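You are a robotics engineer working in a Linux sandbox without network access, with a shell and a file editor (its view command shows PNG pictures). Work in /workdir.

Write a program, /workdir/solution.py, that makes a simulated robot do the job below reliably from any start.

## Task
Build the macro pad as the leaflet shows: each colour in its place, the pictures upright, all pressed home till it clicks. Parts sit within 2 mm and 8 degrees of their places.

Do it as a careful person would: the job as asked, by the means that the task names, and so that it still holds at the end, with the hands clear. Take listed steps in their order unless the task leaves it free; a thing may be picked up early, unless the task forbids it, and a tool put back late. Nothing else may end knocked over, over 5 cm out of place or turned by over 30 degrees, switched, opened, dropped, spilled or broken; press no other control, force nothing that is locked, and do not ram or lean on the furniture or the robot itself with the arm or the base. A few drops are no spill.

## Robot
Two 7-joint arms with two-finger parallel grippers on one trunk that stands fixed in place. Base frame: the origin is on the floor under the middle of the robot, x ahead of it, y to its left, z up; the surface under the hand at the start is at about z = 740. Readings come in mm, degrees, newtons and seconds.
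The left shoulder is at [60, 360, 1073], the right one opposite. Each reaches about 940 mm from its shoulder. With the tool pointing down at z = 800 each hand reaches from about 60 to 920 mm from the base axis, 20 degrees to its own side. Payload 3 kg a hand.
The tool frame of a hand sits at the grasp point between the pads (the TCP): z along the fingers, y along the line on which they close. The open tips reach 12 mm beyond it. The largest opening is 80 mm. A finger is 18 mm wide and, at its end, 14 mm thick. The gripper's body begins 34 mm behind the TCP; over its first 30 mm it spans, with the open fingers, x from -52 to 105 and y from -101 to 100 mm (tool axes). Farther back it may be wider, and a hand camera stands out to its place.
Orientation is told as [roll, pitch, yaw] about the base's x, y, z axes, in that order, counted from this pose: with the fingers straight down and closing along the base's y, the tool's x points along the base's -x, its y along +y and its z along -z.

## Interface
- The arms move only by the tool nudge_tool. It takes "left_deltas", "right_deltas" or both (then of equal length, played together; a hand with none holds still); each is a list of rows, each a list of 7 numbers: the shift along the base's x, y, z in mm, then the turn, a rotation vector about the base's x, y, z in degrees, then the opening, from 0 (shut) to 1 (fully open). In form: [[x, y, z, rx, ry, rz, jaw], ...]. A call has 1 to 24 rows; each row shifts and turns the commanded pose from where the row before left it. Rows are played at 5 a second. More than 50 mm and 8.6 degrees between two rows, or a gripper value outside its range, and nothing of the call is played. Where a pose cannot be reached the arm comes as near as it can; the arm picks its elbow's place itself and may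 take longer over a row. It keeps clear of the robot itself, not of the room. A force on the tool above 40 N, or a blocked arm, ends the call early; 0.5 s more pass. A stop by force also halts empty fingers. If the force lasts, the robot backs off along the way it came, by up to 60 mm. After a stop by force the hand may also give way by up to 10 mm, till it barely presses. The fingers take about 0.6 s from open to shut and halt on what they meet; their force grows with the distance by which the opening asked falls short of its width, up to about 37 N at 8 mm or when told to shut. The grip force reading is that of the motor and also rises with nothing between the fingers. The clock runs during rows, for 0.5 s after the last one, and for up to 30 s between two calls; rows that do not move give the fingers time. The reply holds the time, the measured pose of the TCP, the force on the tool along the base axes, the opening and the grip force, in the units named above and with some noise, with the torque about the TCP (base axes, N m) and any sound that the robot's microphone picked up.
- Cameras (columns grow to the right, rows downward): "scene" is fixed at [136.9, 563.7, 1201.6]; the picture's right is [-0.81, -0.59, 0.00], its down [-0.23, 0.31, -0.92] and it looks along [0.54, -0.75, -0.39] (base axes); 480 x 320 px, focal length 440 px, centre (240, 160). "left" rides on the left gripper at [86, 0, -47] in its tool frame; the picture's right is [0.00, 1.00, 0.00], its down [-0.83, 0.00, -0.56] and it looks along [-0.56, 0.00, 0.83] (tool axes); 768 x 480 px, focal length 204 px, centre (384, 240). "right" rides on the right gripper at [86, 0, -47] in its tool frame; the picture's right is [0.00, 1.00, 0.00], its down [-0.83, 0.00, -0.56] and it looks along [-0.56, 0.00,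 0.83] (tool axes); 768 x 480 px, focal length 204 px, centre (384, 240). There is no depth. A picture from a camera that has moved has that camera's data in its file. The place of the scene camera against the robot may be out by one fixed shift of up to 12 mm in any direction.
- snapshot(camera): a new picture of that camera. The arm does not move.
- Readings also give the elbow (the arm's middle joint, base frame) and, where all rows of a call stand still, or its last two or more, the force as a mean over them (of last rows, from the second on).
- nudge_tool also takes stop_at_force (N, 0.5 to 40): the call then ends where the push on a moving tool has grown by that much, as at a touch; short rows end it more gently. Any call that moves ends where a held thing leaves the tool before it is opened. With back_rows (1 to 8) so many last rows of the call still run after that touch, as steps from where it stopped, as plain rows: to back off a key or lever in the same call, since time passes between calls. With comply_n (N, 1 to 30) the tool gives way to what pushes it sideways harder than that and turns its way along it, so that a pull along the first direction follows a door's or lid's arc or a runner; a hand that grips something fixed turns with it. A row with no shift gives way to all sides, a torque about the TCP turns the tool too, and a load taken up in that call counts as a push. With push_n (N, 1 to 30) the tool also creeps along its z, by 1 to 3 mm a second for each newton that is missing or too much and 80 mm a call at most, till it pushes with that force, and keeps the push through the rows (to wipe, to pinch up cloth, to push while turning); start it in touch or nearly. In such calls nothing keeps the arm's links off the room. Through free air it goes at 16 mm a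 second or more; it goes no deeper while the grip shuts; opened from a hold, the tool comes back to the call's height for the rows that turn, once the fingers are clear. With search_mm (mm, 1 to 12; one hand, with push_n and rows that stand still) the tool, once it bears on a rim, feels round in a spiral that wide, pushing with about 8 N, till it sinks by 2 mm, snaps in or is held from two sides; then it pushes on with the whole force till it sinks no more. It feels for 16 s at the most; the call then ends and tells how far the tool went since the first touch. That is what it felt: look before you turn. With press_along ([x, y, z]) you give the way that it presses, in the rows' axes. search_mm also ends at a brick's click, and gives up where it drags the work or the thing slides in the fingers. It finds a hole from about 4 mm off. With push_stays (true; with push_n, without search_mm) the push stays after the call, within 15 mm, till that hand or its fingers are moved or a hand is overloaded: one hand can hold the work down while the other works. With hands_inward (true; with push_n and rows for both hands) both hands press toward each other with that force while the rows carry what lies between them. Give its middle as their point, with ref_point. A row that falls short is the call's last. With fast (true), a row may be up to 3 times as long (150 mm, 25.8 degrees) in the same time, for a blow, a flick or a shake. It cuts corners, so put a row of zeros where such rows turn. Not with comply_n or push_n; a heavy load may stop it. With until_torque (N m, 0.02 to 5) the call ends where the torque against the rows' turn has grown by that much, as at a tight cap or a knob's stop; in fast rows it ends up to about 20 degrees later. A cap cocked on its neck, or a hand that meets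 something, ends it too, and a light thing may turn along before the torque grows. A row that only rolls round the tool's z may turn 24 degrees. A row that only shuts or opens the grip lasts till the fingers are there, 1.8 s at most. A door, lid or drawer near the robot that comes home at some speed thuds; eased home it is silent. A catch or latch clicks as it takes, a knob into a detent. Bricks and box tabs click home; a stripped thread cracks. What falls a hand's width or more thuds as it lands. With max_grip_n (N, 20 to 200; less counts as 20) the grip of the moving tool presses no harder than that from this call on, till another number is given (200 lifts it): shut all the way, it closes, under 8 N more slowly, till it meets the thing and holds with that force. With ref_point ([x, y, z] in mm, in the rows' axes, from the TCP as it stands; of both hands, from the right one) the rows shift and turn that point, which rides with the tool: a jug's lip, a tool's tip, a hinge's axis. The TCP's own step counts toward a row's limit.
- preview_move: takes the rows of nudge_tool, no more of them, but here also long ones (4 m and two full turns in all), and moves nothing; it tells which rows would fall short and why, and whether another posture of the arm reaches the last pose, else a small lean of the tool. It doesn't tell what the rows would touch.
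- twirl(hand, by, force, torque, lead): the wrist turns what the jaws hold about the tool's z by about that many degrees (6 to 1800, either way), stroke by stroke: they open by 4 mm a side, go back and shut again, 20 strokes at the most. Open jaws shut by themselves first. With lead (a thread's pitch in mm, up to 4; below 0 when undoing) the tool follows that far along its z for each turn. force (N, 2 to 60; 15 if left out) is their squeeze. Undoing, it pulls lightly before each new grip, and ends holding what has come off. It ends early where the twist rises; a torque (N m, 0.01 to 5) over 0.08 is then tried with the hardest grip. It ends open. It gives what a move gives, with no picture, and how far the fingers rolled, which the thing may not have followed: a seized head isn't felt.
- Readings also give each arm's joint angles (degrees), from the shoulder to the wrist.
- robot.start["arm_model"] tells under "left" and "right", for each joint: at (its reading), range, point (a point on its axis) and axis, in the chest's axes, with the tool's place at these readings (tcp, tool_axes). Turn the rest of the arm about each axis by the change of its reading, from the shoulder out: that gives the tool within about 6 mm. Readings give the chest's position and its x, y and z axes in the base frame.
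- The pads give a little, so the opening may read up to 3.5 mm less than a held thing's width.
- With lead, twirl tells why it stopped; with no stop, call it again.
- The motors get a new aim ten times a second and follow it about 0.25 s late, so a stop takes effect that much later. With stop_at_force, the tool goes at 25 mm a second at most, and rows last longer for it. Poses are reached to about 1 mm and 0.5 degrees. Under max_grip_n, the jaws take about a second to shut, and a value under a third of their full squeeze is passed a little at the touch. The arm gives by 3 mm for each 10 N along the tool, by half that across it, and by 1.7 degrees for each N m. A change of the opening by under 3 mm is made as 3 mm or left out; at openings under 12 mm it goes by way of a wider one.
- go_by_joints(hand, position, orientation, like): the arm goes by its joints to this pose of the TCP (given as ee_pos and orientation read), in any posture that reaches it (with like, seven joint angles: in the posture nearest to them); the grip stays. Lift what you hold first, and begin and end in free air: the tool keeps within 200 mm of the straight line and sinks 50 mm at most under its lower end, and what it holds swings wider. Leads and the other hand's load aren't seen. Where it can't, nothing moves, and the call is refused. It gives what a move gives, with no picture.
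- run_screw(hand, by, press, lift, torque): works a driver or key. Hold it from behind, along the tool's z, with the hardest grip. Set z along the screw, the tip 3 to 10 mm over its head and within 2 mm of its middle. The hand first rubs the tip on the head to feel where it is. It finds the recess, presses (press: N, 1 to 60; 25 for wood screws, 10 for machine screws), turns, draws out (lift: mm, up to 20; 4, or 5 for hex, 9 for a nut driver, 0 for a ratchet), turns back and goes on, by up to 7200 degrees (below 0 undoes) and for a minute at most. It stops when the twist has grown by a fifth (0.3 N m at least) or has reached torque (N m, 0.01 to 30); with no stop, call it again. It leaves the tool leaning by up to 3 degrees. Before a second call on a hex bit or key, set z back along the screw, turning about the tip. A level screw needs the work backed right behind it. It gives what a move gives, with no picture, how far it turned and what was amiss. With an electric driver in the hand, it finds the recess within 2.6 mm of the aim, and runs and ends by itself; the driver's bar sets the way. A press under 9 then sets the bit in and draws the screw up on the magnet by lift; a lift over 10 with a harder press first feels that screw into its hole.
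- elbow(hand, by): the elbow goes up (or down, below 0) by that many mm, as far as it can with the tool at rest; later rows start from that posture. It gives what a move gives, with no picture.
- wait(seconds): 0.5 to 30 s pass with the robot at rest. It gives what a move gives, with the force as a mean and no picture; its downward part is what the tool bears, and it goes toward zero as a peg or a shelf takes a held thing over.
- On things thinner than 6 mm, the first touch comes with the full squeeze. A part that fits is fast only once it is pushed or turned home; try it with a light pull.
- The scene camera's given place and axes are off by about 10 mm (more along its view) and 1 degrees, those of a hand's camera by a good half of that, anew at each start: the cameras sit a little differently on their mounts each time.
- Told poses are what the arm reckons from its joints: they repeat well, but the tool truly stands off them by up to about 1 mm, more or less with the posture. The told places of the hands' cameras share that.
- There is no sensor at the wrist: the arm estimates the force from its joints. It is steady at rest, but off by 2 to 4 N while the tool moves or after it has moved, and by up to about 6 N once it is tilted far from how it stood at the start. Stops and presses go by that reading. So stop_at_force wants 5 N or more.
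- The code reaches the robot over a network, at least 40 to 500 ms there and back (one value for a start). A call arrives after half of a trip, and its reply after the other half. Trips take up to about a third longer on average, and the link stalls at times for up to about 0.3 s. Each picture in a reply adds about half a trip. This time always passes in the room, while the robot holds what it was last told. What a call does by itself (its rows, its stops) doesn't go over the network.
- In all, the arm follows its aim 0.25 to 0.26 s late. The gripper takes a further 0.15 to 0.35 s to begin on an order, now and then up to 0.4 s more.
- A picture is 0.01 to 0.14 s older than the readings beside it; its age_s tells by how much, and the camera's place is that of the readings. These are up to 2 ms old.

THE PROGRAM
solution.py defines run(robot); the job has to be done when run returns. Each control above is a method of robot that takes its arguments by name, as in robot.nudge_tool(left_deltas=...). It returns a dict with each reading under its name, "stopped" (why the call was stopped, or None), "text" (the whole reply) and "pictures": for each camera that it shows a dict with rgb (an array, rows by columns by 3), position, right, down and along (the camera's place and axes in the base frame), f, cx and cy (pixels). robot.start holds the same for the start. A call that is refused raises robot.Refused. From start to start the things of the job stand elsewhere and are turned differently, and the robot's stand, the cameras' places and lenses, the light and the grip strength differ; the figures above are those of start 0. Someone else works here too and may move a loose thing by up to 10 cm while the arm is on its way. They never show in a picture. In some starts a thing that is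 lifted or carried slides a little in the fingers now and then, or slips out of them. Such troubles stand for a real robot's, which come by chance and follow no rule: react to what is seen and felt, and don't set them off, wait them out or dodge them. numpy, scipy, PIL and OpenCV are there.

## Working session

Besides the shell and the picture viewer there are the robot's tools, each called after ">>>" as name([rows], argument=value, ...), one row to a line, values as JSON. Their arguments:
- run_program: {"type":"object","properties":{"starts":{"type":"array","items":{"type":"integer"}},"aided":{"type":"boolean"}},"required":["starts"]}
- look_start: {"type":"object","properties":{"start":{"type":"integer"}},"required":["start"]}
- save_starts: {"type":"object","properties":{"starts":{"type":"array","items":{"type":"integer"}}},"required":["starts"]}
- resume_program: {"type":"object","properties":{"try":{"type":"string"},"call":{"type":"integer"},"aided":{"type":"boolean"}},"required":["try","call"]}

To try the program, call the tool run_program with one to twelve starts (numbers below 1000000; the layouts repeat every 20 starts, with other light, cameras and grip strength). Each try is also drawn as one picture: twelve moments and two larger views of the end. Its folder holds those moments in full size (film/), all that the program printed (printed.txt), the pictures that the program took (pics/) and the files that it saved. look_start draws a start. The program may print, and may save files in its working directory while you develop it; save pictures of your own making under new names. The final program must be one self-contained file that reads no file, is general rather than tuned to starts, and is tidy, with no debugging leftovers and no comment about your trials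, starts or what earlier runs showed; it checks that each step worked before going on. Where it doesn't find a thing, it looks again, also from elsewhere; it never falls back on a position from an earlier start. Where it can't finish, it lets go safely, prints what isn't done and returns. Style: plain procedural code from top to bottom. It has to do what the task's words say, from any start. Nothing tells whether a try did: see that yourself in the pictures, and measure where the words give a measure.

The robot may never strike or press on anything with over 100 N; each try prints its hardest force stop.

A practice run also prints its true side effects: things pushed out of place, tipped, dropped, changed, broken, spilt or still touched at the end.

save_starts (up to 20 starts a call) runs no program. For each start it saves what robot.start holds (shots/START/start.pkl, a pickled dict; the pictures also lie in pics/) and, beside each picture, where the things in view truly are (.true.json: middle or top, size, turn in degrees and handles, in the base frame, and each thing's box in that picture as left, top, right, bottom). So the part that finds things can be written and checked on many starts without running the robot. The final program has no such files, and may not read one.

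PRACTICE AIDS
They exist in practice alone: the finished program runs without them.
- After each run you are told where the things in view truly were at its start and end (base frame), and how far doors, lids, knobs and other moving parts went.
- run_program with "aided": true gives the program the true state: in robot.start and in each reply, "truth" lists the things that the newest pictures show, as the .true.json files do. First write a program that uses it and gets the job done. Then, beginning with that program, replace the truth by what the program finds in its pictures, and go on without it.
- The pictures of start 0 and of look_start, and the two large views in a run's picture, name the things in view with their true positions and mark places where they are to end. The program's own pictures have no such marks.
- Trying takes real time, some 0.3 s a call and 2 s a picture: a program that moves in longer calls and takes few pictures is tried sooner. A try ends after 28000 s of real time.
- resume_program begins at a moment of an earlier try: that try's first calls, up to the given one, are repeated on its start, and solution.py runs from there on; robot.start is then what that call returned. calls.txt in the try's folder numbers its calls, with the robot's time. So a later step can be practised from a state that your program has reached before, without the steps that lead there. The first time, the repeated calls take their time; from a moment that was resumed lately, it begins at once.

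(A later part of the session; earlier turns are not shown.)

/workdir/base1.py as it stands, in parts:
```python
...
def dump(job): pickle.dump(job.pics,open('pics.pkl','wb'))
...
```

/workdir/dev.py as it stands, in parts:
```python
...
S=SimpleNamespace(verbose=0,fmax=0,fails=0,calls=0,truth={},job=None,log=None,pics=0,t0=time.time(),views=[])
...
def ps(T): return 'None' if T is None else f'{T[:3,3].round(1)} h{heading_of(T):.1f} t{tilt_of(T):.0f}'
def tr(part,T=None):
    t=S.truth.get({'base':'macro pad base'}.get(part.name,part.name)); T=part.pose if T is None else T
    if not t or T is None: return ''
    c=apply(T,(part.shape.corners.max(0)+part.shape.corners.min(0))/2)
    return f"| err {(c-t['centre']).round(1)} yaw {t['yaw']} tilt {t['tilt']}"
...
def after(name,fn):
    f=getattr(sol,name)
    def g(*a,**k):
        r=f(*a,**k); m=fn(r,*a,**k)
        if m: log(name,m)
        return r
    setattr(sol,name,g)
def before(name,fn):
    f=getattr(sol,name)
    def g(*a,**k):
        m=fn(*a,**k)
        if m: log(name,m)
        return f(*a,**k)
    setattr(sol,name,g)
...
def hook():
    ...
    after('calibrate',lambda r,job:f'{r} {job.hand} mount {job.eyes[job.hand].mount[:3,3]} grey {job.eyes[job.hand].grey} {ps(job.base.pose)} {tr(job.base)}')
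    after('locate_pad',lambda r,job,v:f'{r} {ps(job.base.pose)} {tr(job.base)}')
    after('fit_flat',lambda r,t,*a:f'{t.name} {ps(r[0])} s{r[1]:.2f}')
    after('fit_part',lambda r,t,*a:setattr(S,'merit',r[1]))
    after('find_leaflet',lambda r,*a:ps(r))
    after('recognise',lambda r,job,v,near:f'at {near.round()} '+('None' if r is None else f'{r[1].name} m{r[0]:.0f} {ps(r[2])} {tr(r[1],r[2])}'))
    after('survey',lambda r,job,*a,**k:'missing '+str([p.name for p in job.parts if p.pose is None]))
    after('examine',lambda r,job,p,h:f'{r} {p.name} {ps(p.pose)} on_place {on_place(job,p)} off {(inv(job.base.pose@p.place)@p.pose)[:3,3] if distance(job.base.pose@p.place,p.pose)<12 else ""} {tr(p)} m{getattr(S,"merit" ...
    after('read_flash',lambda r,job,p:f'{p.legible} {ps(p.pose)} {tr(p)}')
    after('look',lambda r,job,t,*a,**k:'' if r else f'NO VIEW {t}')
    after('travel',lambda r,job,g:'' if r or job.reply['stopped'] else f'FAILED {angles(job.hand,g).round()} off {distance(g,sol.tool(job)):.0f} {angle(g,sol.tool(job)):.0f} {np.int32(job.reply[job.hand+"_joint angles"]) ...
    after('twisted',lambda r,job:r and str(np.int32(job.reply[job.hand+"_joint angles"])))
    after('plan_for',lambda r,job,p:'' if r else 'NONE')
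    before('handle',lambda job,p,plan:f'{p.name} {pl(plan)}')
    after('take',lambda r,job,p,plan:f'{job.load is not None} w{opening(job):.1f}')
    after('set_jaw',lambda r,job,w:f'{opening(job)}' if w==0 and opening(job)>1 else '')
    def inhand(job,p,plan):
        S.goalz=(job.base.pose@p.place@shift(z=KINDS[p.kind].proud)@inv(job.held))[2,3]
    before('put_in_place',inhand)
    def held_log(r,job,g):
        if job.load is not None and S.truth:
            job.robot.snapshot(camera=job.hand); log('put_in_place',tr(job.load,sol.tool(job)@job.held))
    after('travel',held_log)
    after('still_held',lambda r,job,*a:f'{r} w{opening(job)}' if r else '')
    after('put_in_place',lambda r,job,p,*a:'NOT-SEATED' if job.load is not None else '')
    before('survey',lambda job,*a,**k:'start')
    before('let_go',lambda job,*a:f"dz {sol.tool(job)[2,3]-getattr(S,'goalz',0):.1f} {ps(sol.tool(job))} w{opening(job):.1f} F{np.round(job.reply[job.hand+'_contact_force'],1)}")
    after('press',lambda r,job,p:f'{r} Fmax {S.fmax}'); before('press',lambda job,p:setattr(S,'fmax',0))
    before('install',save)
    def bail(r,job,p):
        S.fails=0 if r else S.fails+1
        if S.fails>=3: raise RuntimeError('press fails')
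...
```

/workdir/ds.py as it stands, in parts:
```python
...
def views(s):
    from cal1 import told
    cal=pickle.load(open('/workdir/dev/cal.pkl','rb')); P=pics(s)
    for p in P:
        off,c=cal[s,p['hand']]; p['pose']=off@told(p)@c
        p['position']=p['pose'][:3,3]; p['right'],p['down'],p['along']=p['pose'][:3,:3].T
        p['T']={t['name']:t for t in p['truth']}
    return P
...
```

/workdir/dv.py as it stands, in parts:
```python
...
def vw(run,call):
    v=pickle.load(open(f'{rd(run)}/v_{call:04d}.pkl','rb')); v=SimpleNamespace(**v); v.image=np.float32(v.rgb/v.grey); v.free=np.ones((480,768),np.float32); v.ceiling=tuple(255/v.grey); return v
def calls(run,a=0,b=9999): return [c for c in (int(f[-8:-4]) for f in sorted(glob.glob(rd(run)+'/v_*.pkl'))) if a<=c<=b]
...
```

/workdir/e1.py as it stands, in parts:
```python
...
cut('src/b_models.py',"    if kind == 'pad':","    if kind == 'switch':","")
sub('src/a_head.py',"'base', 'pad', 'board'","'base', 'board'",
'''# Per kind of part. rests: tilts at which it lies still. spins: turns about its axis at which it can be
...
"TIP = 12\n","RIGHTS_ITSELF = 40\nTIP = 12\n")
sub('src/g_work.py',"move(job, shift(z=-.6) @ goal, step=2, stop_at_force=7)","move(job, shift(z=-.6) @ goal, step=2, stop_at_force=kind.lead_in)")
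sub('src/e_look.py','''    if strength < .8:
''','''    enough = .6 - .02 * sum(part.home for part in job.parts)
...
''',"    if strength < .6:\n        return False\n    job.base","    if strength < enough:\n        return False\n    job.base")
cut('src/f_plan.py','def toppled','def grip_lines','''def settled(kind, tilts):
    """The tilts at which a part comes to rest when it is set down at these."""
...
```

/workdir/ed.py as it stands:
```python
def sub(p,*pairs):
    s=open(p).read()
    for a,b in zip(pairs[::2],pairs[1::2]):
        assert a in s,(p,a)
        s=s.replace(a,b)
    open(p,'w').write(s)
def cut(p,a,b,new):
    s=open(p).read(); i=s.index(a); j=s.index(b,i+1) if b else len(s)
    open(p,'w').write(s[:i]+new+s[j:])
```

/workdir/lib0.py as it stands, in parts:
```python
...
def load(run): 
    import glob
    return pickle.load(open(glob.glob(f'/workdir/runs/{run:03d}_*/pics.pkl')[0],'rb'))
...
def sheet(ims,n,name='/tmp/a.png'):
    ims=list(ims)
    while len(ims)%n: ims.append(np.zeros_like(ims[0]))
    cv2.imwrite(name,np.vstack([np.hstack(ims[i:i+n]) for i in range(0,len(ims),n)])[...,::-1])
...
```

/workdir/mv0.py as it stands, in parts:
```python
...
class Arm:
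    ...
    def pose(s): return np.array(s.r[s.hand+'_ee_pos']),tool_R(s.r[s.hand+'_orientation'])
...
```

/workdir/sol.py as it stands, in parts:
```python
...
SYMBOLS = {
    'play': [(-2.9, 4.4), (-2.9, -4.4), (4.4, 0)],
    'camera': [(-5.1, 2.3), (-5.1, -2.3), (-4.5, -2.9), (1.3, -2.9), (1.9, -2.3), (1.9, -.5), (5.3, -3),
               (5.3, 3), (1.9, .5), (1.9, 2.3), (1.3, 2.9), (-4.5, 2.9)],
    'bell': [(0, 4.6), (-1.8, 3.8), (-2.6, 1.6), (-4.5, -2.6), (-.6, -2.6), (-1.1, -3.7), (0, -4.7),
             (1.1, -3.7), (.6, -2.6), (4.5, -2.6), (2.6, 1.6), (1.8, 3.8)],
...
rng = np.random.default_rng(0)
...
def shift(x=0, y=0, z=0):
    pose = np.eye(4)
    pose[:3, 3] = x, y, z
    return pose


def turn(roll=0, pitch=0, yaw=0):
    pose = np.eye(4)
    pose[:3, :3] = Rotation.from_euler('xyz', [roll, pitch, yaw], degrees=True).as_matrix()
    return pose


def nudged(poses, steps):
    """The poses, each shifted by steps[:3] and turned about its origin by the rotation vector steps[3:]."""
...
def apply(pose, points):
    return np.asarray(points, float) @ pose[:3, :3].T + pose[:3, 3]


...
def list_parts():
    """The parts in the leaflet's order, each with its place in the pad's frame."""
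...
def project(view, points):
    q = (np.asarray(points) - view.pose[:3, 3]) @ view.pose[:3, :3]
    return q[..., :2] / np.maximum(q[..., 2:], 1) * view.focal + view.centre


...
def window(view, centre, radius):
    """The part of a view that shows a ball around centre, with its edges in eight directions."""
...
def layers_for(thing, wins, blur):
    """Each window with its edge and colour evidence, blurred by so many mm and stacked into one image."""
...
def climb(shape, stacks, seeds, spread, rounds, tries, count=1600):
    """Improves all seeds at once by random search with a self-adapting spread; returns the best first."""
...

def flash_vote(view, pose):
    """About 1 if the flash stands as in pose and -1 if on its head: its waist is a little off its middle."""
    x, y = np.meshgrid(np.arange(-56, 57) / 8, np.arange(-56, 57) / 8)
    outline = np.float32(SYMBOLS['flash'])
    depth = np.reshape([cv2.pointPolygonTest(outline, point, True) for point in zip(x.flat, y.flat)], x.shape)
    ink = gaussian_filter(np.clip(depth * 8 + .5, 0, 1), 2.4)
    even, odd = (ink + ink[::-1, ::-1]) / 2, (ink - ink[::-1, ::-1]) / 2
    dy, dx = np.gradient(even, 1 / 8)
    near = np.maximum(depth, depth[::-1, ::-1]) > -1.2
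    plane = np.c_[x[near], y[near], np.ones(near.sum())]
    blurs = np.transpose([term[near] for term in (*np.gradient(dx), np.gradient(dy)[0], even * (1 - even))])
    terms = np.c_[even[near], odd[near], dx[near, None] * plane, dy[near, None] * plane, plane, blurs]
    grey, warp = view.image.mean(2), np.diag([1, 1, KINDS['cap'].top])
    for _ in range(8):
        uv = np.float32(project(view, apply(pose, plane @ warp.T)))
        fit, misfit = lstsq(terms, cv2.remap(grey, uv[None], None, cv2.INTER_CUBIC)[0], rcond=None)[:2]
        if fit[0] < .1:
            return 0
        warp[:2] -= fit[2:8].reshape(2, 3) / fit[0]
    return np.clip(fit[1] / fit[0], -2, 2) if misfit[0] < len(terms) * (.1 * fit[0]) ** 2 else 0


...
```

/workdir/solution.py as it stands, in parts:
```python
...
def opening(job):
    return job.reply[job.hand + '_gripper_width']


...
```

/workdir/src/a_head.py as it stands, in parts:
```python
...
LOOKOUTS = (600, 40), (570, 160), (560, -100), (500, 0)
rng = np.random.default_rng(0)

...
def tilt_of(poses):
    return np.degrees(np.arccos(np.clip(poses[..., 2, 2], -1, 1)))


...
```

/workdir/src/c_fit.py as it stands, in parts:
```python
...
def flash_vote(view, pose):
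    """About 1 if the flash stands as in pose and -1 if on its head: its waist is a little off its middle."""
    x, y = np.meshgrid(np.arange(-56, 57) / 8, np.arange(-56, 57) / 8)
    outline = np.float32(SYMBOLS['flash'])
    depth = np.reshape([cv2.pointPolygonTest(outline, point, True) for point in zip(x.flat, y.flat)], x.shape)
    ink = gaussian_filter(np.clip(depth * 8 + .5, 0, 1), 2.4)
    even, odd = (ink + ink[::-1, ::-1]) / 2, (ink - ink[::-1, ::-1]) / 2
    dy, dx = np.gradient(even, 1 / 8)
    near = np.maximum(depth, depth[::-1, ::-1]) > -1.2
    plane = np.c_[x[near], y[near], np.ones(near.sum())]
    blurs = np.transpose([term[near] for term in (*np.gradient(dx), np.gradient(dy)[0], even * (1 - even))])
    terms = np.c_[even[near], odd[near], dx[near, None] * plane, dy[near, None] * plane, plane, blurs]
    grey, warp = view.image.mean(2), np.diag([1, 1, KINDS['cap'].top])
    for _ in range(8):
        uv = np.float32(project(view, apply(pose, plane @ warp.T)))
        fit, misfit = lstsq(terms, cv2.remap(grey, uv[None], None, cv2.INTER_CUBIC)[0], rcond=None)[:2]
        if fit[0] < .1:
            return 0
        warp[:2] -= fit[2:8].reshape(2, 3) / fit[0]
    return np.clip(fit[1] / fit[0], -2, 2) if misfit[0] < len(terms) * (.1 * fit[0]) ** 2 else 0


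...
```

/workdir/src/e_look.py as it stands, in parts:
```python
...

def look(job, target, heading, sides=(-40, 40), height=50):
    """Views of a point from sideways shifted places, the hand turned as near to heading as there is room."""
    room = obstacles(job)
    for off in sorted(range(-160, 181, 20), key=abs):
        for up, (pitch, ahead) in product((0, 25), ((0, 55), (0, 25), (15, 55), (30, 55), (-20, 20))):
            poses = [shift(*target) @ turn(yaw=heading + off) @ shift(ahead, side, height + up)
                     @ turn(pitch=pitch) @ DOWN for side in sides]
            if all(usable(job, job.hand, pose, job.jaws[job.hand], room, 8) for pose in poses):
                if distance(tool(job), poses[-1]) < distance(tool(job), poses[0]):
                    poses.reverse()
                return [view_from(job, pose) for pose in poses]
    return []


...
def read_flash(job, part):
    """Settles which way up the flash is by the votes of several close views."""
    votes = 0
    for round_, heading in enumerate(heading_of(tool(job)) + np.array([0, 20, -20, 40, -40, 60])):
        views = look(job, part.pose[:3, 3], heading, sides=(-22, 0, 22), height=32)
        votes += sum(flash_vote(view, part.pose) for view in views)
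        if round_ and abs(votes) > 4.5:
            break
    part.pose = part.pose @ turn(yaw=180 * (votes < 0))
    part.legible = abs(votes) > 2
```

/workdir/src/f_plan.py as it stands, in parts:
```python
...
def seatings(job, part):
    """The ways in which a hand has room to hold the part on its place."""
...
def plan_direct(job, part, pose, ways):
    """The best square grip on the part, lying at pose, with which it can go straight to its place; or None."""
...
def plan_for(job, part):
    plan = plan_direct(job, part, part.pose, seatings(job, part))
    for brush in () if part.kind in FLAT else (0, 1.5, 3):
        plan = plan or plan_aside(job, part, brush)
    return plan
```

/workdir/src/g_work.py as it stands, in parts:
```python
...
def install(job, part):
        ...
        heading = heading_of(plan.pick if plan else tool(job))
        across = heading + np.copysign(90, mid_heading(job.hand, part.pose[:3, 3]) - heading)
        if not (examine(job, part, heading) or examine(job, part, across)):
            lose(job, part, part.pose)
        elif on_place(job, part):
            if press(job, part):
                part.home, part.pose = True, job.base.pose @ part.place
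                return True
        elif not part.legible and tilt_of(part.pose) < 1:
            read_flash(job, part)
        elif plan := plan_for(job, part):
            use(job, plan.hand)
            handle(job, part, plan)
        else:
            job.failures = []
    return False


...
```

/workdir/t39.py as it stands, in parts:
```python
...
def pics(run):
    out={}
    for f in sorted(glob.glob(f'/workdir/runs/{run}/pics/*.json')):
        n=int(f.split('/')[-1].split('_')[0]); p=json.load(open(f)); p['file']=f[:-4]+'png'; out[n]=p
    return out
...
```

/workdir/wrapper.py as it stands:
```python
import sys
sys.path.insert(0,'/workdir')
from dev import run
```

View /tmp/a.png

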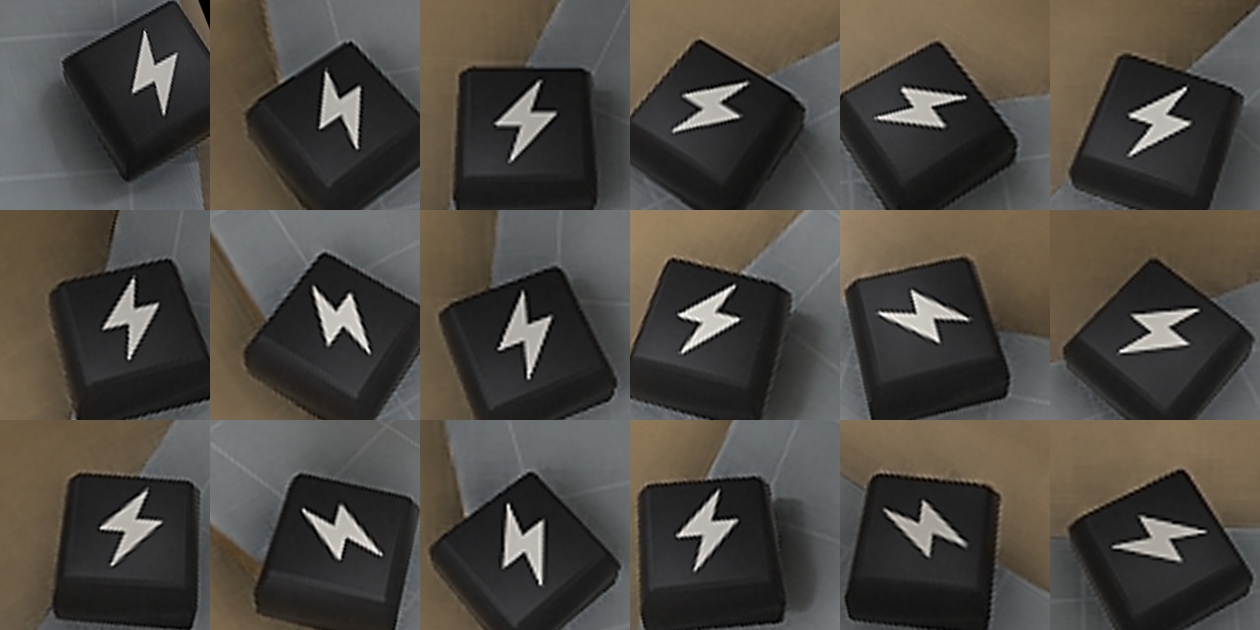

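```bash
cd /workdir && cat > t43.py <<'E'
from dv import *
import re,t39
data={}
for f in sorted(glob.glob('runs/03[3-9]*/log.txt')+glob.glob('runs/04*/log.txt')):
    run=f.split('/')[1]; last=None
    for l in open(f):
        m=re.search(r'^ *(\d+) .*examine True black',l)
        if m: last=int(m[1])
        m=re.search(r'^ *(\d+) .*read_flash (\w+) \[(.*?)\] h(\S+) t0 .*yaw (\S+) tilt',l)
        if m and last:
            h,yaw=float(m[4]),float(m[5]); h+=180*(abs((h-yaw+180)%360-180)>90)
            T=shift(*np.array(m[3].split(),float))@turn(yaw=h)
            data[f'{run}@{m[1]}']=[(vw(run,c),T) for c in calls(run,last+1,int(m[1]))][:9]
P=t39.pics('050_start202'); part=[p for p in list_parts() if p.symbol=='flash'][0]; out=[]
for n in sorted(P):
    if 548<=n<=625 and norm(np.array(P[n]['position'])-(601,-310,758))<100:
        s=t39.rgb(P[n]); T=np.eye(4); T[:3]=np.c_[s['right'],s['down'],s['along'],s['position']]
        v=SimpleNamespace(pose=T,focal=s['f'],centre=np.array([s['cx'],s['cy']])-.5,rgb=s['rgb'],image=np.float32(s['rgb']/np.array([112,115,116.])),ceiling=(2.2,2.2,2.2))
        w=[window(v,np.array([601,-310,753.]),38)]; seeds=nudged(shift(601,-310,753.4)@turn(yaw=26),rng.normal(size=(30,6))*[3,3,0,0,0,0])
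        for blur in (1,.4,0): seeds,m=climb(part.shape,layers_for(part,w,blur),seeds,np.array([1,1,0,0,0,1])*(blur+.25),8,24,800)
        out.append((v,seeds[0]))
data['202']=out
for k in data:
    for v,T in data[k]:
        uv=np.int32(project(v,T[:3,3])); a=np.clip(uv-60,0,None); v.image=v.image[a[1]:a[1]+120,a[0]:a[0]+120].copy(); v.centre=v.centre-a; v.rgb=v.free=None
pickle.dump(data,open('/tmp/flash.pkl','wb')); print({k:len(v) for k,v in data.items()})
E
python3 t43.py; cat > t44.py <<'E'
from dv import *
import inspect,sol,sys
data=pickle.load(open('/tmp/flash.pkl','rb'))
def make(pre,soft):
    s=inspect.getsource(sol.flash_vote)
    s=s.replace("view.image.mean(2)",f"gaussian_filter(view.image.mean(2), {pre})").replace("1), 2.4)",f"1), {soft})")
    s=s[:s.rindex('    return')]+"    return fit[1]/fit[0], np.sqrt(misfit[0]/len(terms))/fit[0]\n"
    s=s.replace('return 0','return 0,9')
    g=dict(vars(sol)); exec(s,g); return g['flash_vote']
for pre,soft in eval(sys.argv[1]):
    f=make(pre,soft); R={k:np.array([f(v,T) for v,T in d]) for k,d in data.items() if d}
    A=np.vstack(list(R.values()))
    print(pre,soft,'votes',np.percentile(A[:,0],[0,2,10,50,90,100]).round(2).tolist(),'misfit',np.percentile(A[:,1],[0,50,90,98,100]).round(3).tolist(),'worst mean',sorted(round(float(r[:,0].mean()),2) for r in R.values())[:4],'| 202',R['202'].mean(0).round(3).tolist(),R['202'].std(0).round(3).tolist())
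E
python3 t44.py '[(0,2.4),(.5,2.4),(.5,3),(.7,3),(.7,3.5),(1,4)]'
```

```text
{'033_start41@1150': 6, '035_start44@885': 9, '035_start45@688': 6, '035_start46@565': 6, '036_start48@606': 6, '036_start51@568': 6, '036_start52@820': 9, '036_start53@634': 6, '036_start55@637': 6, '041_start50@761': 6, '041_start50@875': 6, '041_start56@874': 6, '041_start57@1016': 6, '049_start121@617': 6, '049_start123@515': 6, '049_start135@674': 6, '049_start137@728': 6, '049_start138@498': 6, '202': 34}
0 2.4 votes [-0.23, -0.15, 0.63, 1.63, 2.34, 3.47] misfit [0.034, 0.054, 0.12, 0.129, 0.184] worst mean [-0.02, 0.87, 1.02, 1.03] | 202 [2.211, 0.116] [0.37, 0.011]
0.5 2.4 votes [-0.33, -0.26, 0.61, 1.37, 1.92, 3.41] misfit [0.028, 0.04, 0.064, 0.109, 0.188] worst mean [-0.13, 0.78, 0.82, 0.84] | 202 [1.747, 0.061] [0.298, 0.006]
0.5 3 votes [-0.55, -0.42, 0.52, 1.62, 2.19, 5.49] misfit [0.028, 0.045, 0.087, 0.112, 0.2] worst mean [-0.25, 0.95, 0.97, 0.98] | 202 [1.881, 0.084] [0.374, 0.005]
0.7 3 votes [-0.73, -0.45, 0.63, 1.32, 1.85, 5.04] misfit [0.021, 0.031, 0.041, 0.115, 0.189] worst mean [-0.36, 0.71, 0.89, 0.95] | 202 [1.474, 0.038] [0.312, 0.004]
0.7 3.5 votes [-0.98, -0.61, 0.59, 1.54, 2.13, 7.54] misfit [0.022, 0.036, 0.055, 0.116, 0.199] worst mean [-0.5, 0.81, 0.85, 1.0] | 202 [1.639, 0.051] [0.364, 0.005]
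1 4 votes [-1.43, -0.84, 0.53, 1.39, 1.95, 14.01] misfit [0.016, 0.024, 0.032, 0.09, 0.26] worst mean [-0.78, 0.49, 0.75, 1.06] | 202 [1.436, 0.028] [0.338, 0.003]
```

```bash
cd /workdir && cat >> t44.py <<'E'
if len(sys.argv)>2:
    for k,r in R.items(): print(k,r[:,0].round(1)[:9].tolist(),r[:,1].max().round(3))
E
python3 t44.py '[(.7,3)]' 1
```

```text
0.7 3 votes [-0.73, -0.45, 0.63, 1.32, 1.85, 5.04] misfit [0.021, 0.031, 0.041, 0.115, 0.189] worst mean [-0.36, 0.71, 0.89, 0.95] | 202 [1.474, 0.038] [0.312, 0.004]
033_start41@1150 [1.7, 1.7, 1.9, 1.8, 1.7, 1.4] 0.032
035_start44@885 [2.0, 1.5, 1.7, 1.6, 2.0, 1.9, 1.4, 1.4, 1.7] 0.036
035_start45@688 [1.3, 1.9, 1.8, 1.4, 1.4, 1.5] 0.027
035_start46@565 [5.0, 3.7, 4.7, 2.4, 2.5, 3.3] 0.189
036_start48@606 [1.5, 1.3, 1.3, 0.9, 1.7, 1.4] 0.03
036_start51@568 [0.7, 0.8, 1.3, 1.2, 1.0, 0.8] 0.029
036_start52@820 [-0.5, -0.5, -0.3, -0.5, 0.0, -0.7, -0.1, -0.3, -0.3] 0.048
036_start53@634 [0.5, -0.4, 0.1, 1.3, 1.4, 1.3] 0.043
036_start55@637 [1.2, 0.9, 1.3, 1.2, 1.7, 1.6] 0.03
041_start50@761 [0.8, 0.9, 1.0, 1.6, 1.5, 1.6] 0.041
041_start50@875 [0.8, 0.7, 1.2, 1.8, 1.1, 0.9] 0.031
041_start56@874 [1.6, 1.8, 1.4, 1.2, 1.4, 1.8] 0.031
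041_start57@1016 [0.9, 1.0, 0.9, 1.0, 1.1, 1.2] 0.035
049_start121@617 [1.0, 1.3, 1.8, 1.3, 1.3, 1.5] 0.034
049_start123@515 [0.4, 0.6, 1.5, 1.4, 1.1, 0.7] 0.034
049_start135@674 [1.1, 1.2, 0.9, 1.0, 1.5, 1.1] 0.028
049_start137@728 [0.6, 0.6, 1.6, 1.0, 0.9, 1.2] 0.044
049_start138@498 [1.1, 1.2, 0.8, 0.8, 0.8, 0.6] 0.031
202 [1.0, 1.4, 1.4, 1.6, 1.5, 1.5, 1.2, 2.2, 1.3] 0.048
```

```bash
cd /workdir && grep -h -E "read_flash|examine True black" runs/036_start52/log.txt runs/035_start46/log.txt | sed -E 's/ +/ /g' | cut -c1-170; python3 - <<'E'
from dv import *
data=pickle.load(open('/tmp/flash.pkl','rb')); ims=[]
for k in ('035_start46@565','036_start52@820','036_start53@634'):
    for v,T in data[k][:6]:
        g=np.arange(-100,100)/12; pts=apply(T,np.dstack([*np.meshgrid(g,-g),np.full((200,200),5.5)]))
        im=np.uint8(np.clip(cv2.remap(v.image,np.float32(project(v,pts)),None,cv2.INTER_CUBIC)*150,0,255))
        cv2.polylines(im,[np.int32(np.array(SYMBOLS['flash'])*(12,-12)+100)],True,(255,0,0),1); ims.append(im)
sheet(ims,6)
E
```

```text
 790 1378 examine True black flash keycap [ 581.7 -184.7 745.8] h120.7 t0 on_place False off | err [0.7 0.3 0.8] yaw 122.0 tilt 0 m507
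 820 1411 read_flash True [ 581.7 -184.7 745.8] h120.7 t0 | err [0.7 0.3 0.8] yaw 122.0 tilt 0
 824 1417 examine True black flash keycap [ 582.1 -184.7 745.4] h121.4 t0 on_place False off | err [1.1 0.3 0.4] yaw 122.0 tilt 0 m514
 843 1454 examine True black flash keycap [500.4 -0.2 745.5] h-83.6 t0 on_place False off | err [ 0.4 -0.2 0.5] yaw -83.0 tilt 0 m779
 865 1490 examine True black flash keycap [665.5 56.2 784. ] h-90.8 t0 on_place True off [0.3 0.1 1.5] | err [0.5 0.2 1. ] yaw -91.0 tilt 0 m770
 553 961 examine True black flash keycap [649.1 123.3 752.7] h5.4 t0 on_place False off | err [ 0.1 0.3 -0.3] yaw 5.0 tilt 0 m685
 565 972 read_flash True [649.1 123.3 752.7] h5.4 t0 | err [ 0.1 0.3 -0.3] yaw 5.0 tilt 0
 569 976 examine True black flash keycap [648.8 123.1 752.9] h5.4 t0 on_place False off | err [-0.2 0.1 -0.1] yaw 5.0 tilt 0 m664
 586 1004 examine True black flash keycap [449.9 0.3 744.8] h-52.3 t0 on_place False off | err [-0.1 0.3 -0.2] yaw -52.0 tilt 0 m708
 607 1038 examine True black flash keycap [614.8 -43.7 782.8] h-90.5 t0 on_place True off [ 0.1 -0. 0.3] | err [-0.2 0.3 -0.2] yaw -90.0 tilt 0 m672
```

View /tmp/a.png

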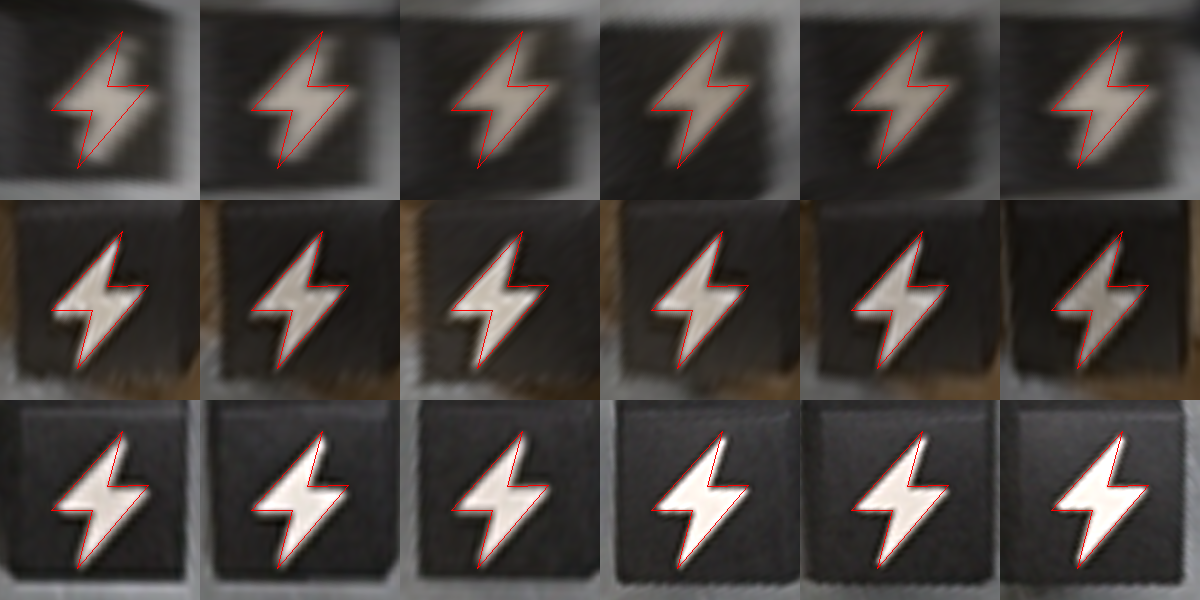

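```bash
cd /workdir && sed -i 's/for c in calls(run,last+1,int(m\[1\]))\]\[:9\]/for c in calls(run,last+1,int(m[1]))]/; s/548<=n<=625/548<=n<=592/; s/v.image=v.image\[a/v.uv=uv; v.image=v.image[a/' t43.py && python3 t43.py >/dev/null && cat > t45.py <<'E'
from dv import *
import inspect,sol,sys
exec(open('t44.py').read().split('for pre,soft')[0])
f=make(.7,3)
for k,d in data.items():
    s=''
    for v,T in (d if k[:11] in('036_start52','202','036_start53') else d[1::3]):
        e=apply(inv(T),v.pose[:3,3])-(0,0,5.5); a,m=f(v,T)
        s+=f' [az{np.degrees(np.arctan2(e[1],e[0])):.0f} el{np.degrees(np.arcsin(e[2]/norm(e))):.0f} d{norm(e):.0f}: {a:.1f}]'
    print(k[4:],s)
E
python3 t45.py
```

```text
start41@1150  [az96 el69 d74: 1.7] [az115 el69 d73: 1.7]
start44@885  [az15 el70 d82: 1.5] [az36 el70 d82: 2.0] [az-3 el69 d82: 1.4] [az58 el69 d82: 1.7]
start45@688  [az93 el71 d81: 1.9] [az112 el71 d80: 1.4]
start46@565  [az179 el25 d81: 3.7] [az-160 el25 d81: 2.5]
start48@606  [az-84 el72 d80: 1.3] [az-64 el71 d80: 1.7]
start51@568  [az-93 el65 d77: 0.8] [az-70 el66 d77: 1.0]
start52@820  [az71 el29 d91: -0.5] [az56 el30 d90: -0.5] [az40 el28 d94: -0.3] [az60 el28 d93: -0.5] [az76 el30 d90: 0.0] [az91 el29 d91: -0.7] [az51 el29 d92: -0.1] [az36 el29 d90: -0.3] [az20 el28 d94: -0.3] [az114 el51 d99: 0.9] [az94 el52 d98: 0.7] [az75 el49 d102: 0.7] [az-5 el49 d102: 1.0] [az14 el52 d98: 1.1] [az34 el50 d100: 0.6]
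start53@634  [az107 el51 d96: 0.5] [az86 el53 d93: -0.4] [az65 el49 d96: 0.1] [az63 el63 d84: 1.3] [az102 el70 d79: 1.4] [az143 el65 d81: 1.3]
start55@637  [az-88 el75 d94: 0.9] [az-68 el69 d70: 1.7]
start50@761  [az179 el57 d118: 0.9] [az-160 el57 d118: 1.5]
start50@875  [az178 el65 d82: 0.7] [az-163 el65 d82: 1.1]
start56@874  [az-170 el66 d74: 1.8] [az-151 el67 d74: 1.4]
start57@1016  [az-88 el66 d80: 1.0] [az-68 el66 d81: 1.1]
start121@617  [az91 el68 d81: 1.3] [az112 el69 d82: 1.3]
start123@515  [az-105 el66 d80: 0.6] [az-83 el66 d81: 1.1]
start135@674  [az-88 el72 d105: 1.2] [az-67 el67 d80: 1.5]
start137@728  [az-87 el63 d90: 0.6] [az-67 el64 d89: 0.9]
start138@498  [az64 el67 d87: 1.2] [az85 el67 d86: 0.8]
  [az-52 el63 d83: 1.0] [az-31 el63 d82: 1.4] [az-76 el70 d78: 1.4] [az-111 el62 d82: 1.6] [az-150 el64 d82: 1.5] [az-113 el68 d78: 1.5] [az-72 el64 d82: 1.2] [az-10 el65 d81: 2.2] [az-50 el69 d78: 1.3] [az-92 el64 d82: 1.5] [az-171 el62 d83: 1.8] [az-130 el69 d79: 1.0] [az-90 el63 d81: 1.4] [az11 el63 d82: 1.8] [az-29 el69 d78: 1.3] [az-76 el63 d82: 1.2] [az-52 el63 d82: 0.9] [az-93 el69 d78: 1.2] [az-131 el62 d82: 1.6] [az-111 el63 d82: 1.6]
```

```bash
cd /workdir && python3 - <<'E'
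from ed import *
sub('src/c_fit.py','ink = gaussian_filter(np.clip(depth * 8 + .5, 0, 1), 2.4)','ink = gaussian_filter(np.clip(depth * 8 + .5, 0, 1), 3)',
 "grey, warp = view.image.mean(2), np.diag","grey, warp = gaussian_filter(view.image.mean(2), .7), np.diag")
sub('src/e_look.py','def look(job, target, heading, sides=(-40, 40), height=50):','def look(job, target, heading, sides=(-40, 40), height=50, stances=STANCES):',
 'product((0, 25), ((0, 55), (0, 25), (15, 55), (30, 55), (-20, 20))):','product((0, 25), stances):',
 '''    """Settles which way up the flash is by the votes of several close views."""
    votes = 0
''','''    """Settles which way up the flash is by the votes of close, steep views. False if they are not clear."""
    votes = 0
''',
 'sides=(-22, 0, 22), height=32)','sides=(-22, 0, 22), height=32, stances=STEEP_STANCES)',
 '''    part.legible = abs(votes) > 2
''','''    part.legible = abs(votes) > 4.5
    return part.legible
''')
sub('src/a_head.py','rng = np.random','''# For a close look: the hand's pitch, and how far its fingers stand beyond the thing.
STANCES = (0, 55), (0, 25), (15, 55), (30, 55), (-20, 20)
STEEP_STANCES = (0, 55), (15, 55), (30, 55)
rng = np.random''')
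sub('src/f_plan.py','''    plan = plan_direct(job, part, part.pose, seatings(job, part))
    for brush''','''    plan = plan_direct(job, part, part.pose, seatings(job, part)) if part.legible else None
    for brush''')
sub('src/g_work.py','''        elif not part.legible and tilt_of(part.pose) < 1:
            read_flash(job, part)
''','''        elif not part.legible and tilt_of(part.pose) < 1 and read_flash(job, part):
            continue
''')
E
sh build.sh; cat > t46.py <<'E'
import glob,re,numpy as np
for f in sorted(glob.glob('runs/03[3-9]*/log.txt')+glob.glob('runs/04*/log.txt')):
    L=open(f).read().split('\n'); n=-1; pad=[]; ex=[]; fl=[]; rec={}
    for i,l in enumerate(L):
        if 'press True' in l: n+=1
        if 'locate_pad True' in l:
            m=re.search(r' s(\d\.\d+)',L[i-1])
            if m: pad.append(float(m[1])-(.6-.02*(n+1)))
        m=re.search(r'examine True (\w+ \w+).* m(-?\d+)',l)
        if m and m[1] not in('circuit board','switch plate','volume knob'): ex.append((int(m[2]),m[1]))
        if m and m[1] in('circuit board','switch plate'):
            s=[float(x) for k in range(1,6) for x in re.findall(r'fit_flat.* s(\d\.\d+)',L[i-k])]
            if s: fl.append(s[0])
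        m=re.search(r'recognise at .*?\] (\w+ \w+).*? m(\d+) ',l)
        if m and n<0: rec[m[1]]=max(rec.get(m[1],0),int(m[2]))
    if len(ex)>10 and rec: print(f.split('/')[1][4:],'pad margin',round(min(pad),2),'flat',min(fl),'examine',min(ex),'recog',min((v,k) for k,v in rec.items()),re.findall(r'grey (\[.*?\])',' '.join(L))[:2])
E
python3 t46.py
```

```text
start44 pad margin 0.21 flat 1.14 examine (377, 'yellow switch') recog (310, 'blue switch') ['[129.9 129.6 117.6]', '[150.2 142.8 127.8]']
start45 pad margin 0.36 flat 0.93 examine (375, 'yellow switch') recog (416, 'orange play') ['[110.  116.7 116. ]', '[110.3 114.6 113.7]']
start46 pad margin -0.2 flat 1.2 examine (376, 'red switch') recog (346, 'yellow switch') ['[144.3 147.5 141.6]', '[139.8 138.  128.5]']
start48 pad margin 0.19 flat 1.09 examine (352, 'blue switch') recog (369, 'blue switch') ['[111.9 108.9  99.4]', '[107.9 106.7  99.3]']
start51 pad margin 0.19 flat 1.26 examine (290, 'green switch') recog (306, 'red switch') ['[92.7 95.1 91. ]', '[101.4 103.5  99.4]']
start52 pad margin 0.23 flat 1.23 examine (276, 'red switch') recog (315, 'yellow switch') ['[111.9 113.2 106.9]', '[125.3 120.4 111. ]']
start53 pad margin -0.13 flat 1.16 examine (192, 'red switch') recog (540, 'yellow switch') ['[101.3 104.7  99.1]', '[123.7 123.7 115.5]']
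start55 pad margin 0.26 flat 1.1 examine (396, 'red switch') recog (337, 'red switch') ['[125.7 126.5 121.1]', '[117.5 122.6 119.7]']
start50 pad margin -0.25 flat 1.09 examine (76, 'orange play') recog (508, 'blue switch') ['[113.  109.4 102.4]', '[109.8 106.7 102. ]']
start56 pad margin 0.21 flat 1.25 examine (166, 'orange play') recog (437, 'volume knob') ['[106.5 105.   97.1]', '[117.7 117.1 109.3]']
start57 pad margin 0.17 flat 1.05 examine (246, 'red switch') recog (496, 'purple switch') ['[113.3 114.1 109.9]', '[118.4 123.1 122.8]']
start58 pad margin 0.3 flat 1.19 examine (284, 'yellow switch') recog (469, 'red switch') ['[93.8 94.6 90.9]', '[109.5 111.6 105.5]']
start121 pad margin -0.28 flat 0.99 examine (112, 'purple switch') recog (376, 'purple switch') ['[167.6 173.4 165. ]', '[144.7 143.  133.2]']
start123 pad margin -0.23 flat 1.01 examine (142, 'yellow switch') recog (474, 'red switch') ['[150.9 144.9 131.9]', '[152.7 146.7 131.7]']
start135 pad margin 0.19 flat 1.27 examine (347, 'yellow switch') recog (324, 'red switch') ['[125.4 132.2 132.5]', '[142.4 148.7 144.4]']
start137 pad margin 0.16 flat 1.06 examine (82, 'teal camera') recog (378, 'green switch') ['[167.7 155.7 139.3]', '[159.  154.  142.8]']
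start138 pad margin 0.33 flat 1.12 examine (264, 'red switch') recog (489, 'red switch') ['[126.8 122.9 110.4]', '[136.6 135.6 121.3]']
```

```bash
cd /workdir && cat > t47.py <<'E'
import glob,re,numpy as np
for f in sorted(glob.glob('runs/03[3-9]*/log.txt')+glob.glob('runs/04*/log.txt')):
    L=open(f).read().split('\n'); n=0; pad=[]
    for i,l in enumerate(L):
        if 'press True' in l: n+=1
        if 'locate_pad' in l:
            s=[]; k=1
            while 'fit_flat' in L[i-k] and k<3: s.append(float(re.search(r' s(-?\d\.\d+)',L[i-k])[1])); k+=1
            e=re.search(r'err \[(.*?)\]',l)
            if s: pad.append((round(max(s)-(.6-.02*n),2),n,s[::-1],l.split()[0],'True' in l,e and e[1]))
    if len(pad)>10: print(f.split('/')[1][4:],min(pad))
E
python3 t47.py
```

```text
start41 (0.1, 0, [0.7, 0.7], '485', True, '-0.2 -0.4  0. ')
start44 (0.21, 12, [0.57], '1072', True, ' 0.  -0.1  0. ')
start45 (0.36, 6, [0.84], '588', True, '-1.1  0.6  0. ')
start46 (0.18, 12, [0.54, 0.16], '734', True, '-0.7  0.6  0. ')
start48 (0.19, 12, [0.55, 0.55], '845', True, '0.2 1.5 0. ')
start51 (0.19, 14, [0.51, 0.51], '836', True, ' 0.4 -0.8  0. ')
start52 (0.23, 14, [0.55], '1134', True, ' 0.4 -0.2  0. ')
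start53 (0.15, 12, [0.51, 0.23], '803', True, '-0.8 -0.3  0. ')
start55 (0.26, 6, [0.74], '526', True, '-0.7  0.2  0. ')
start50 (0.18, 12, [0.54, 0.11], '1700', True, '-0.8  2.3  0. ')
start56 (0.21, 12, [0.57], '1172', True, ' 1.1 -0.2  0. ')
start57 (0.17, 12, [0.53, 0.53], '1155', True, ' 0.1 -0.8  0. ')
start58 (0.3, 1, [0.88], '241', True, '0.5 0.2 0. ')
start78 (-0.08, 1, [0.5, 0.11], '583', False, '-13.7 -37.7   0. ')
start121 (0.19, 12, [0.55, 0.08], '796', True, '-0.3 -1.   0. ')
start123 (0.12, 12, [0.48, 0.13], '696', True, ' 0.6 -1.7  0. ')
start135 (0.19, 12, [0.55, 0.55], '832', True, '-0.4  0.8  0. ')
start137 (0.16, 12, [0.52, 0.52], '929', True, '-0.7  0.5  0. ')
start138 (0.33, 0, [0.93], '147', True, '-0.4  0.4  0. ')
```

```bash
cd /workdir && python3 - <<'E'
from ed import *
sub('dev.py',"after('still_held',lambda r,job,*a:f'{r} w{opening(job)}' if r else '')","before('still_held',lambda job,*a:setattr(S,'was',job.load)); after('still_held',lambda r,job,*a:f'WEDGED w{opening(job)}' if r and S.was is None else '')\n    after('flash_vote',lambda r,*a:S.__dict__.setdefault('votes',[]).append(round(float(r),1)))",
"f'{p.legible} {ps(p.pose)} {tr(p)}')","f'{p.legible}{str(S.__dict__.pop(\"votes\",[])).replace(\" \",\"\")} {ps(p.pose)} {tr(p)}')")
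E
cp wrapper.py solution.py; python3 -c "import dev"
```

```text
(no output)
```

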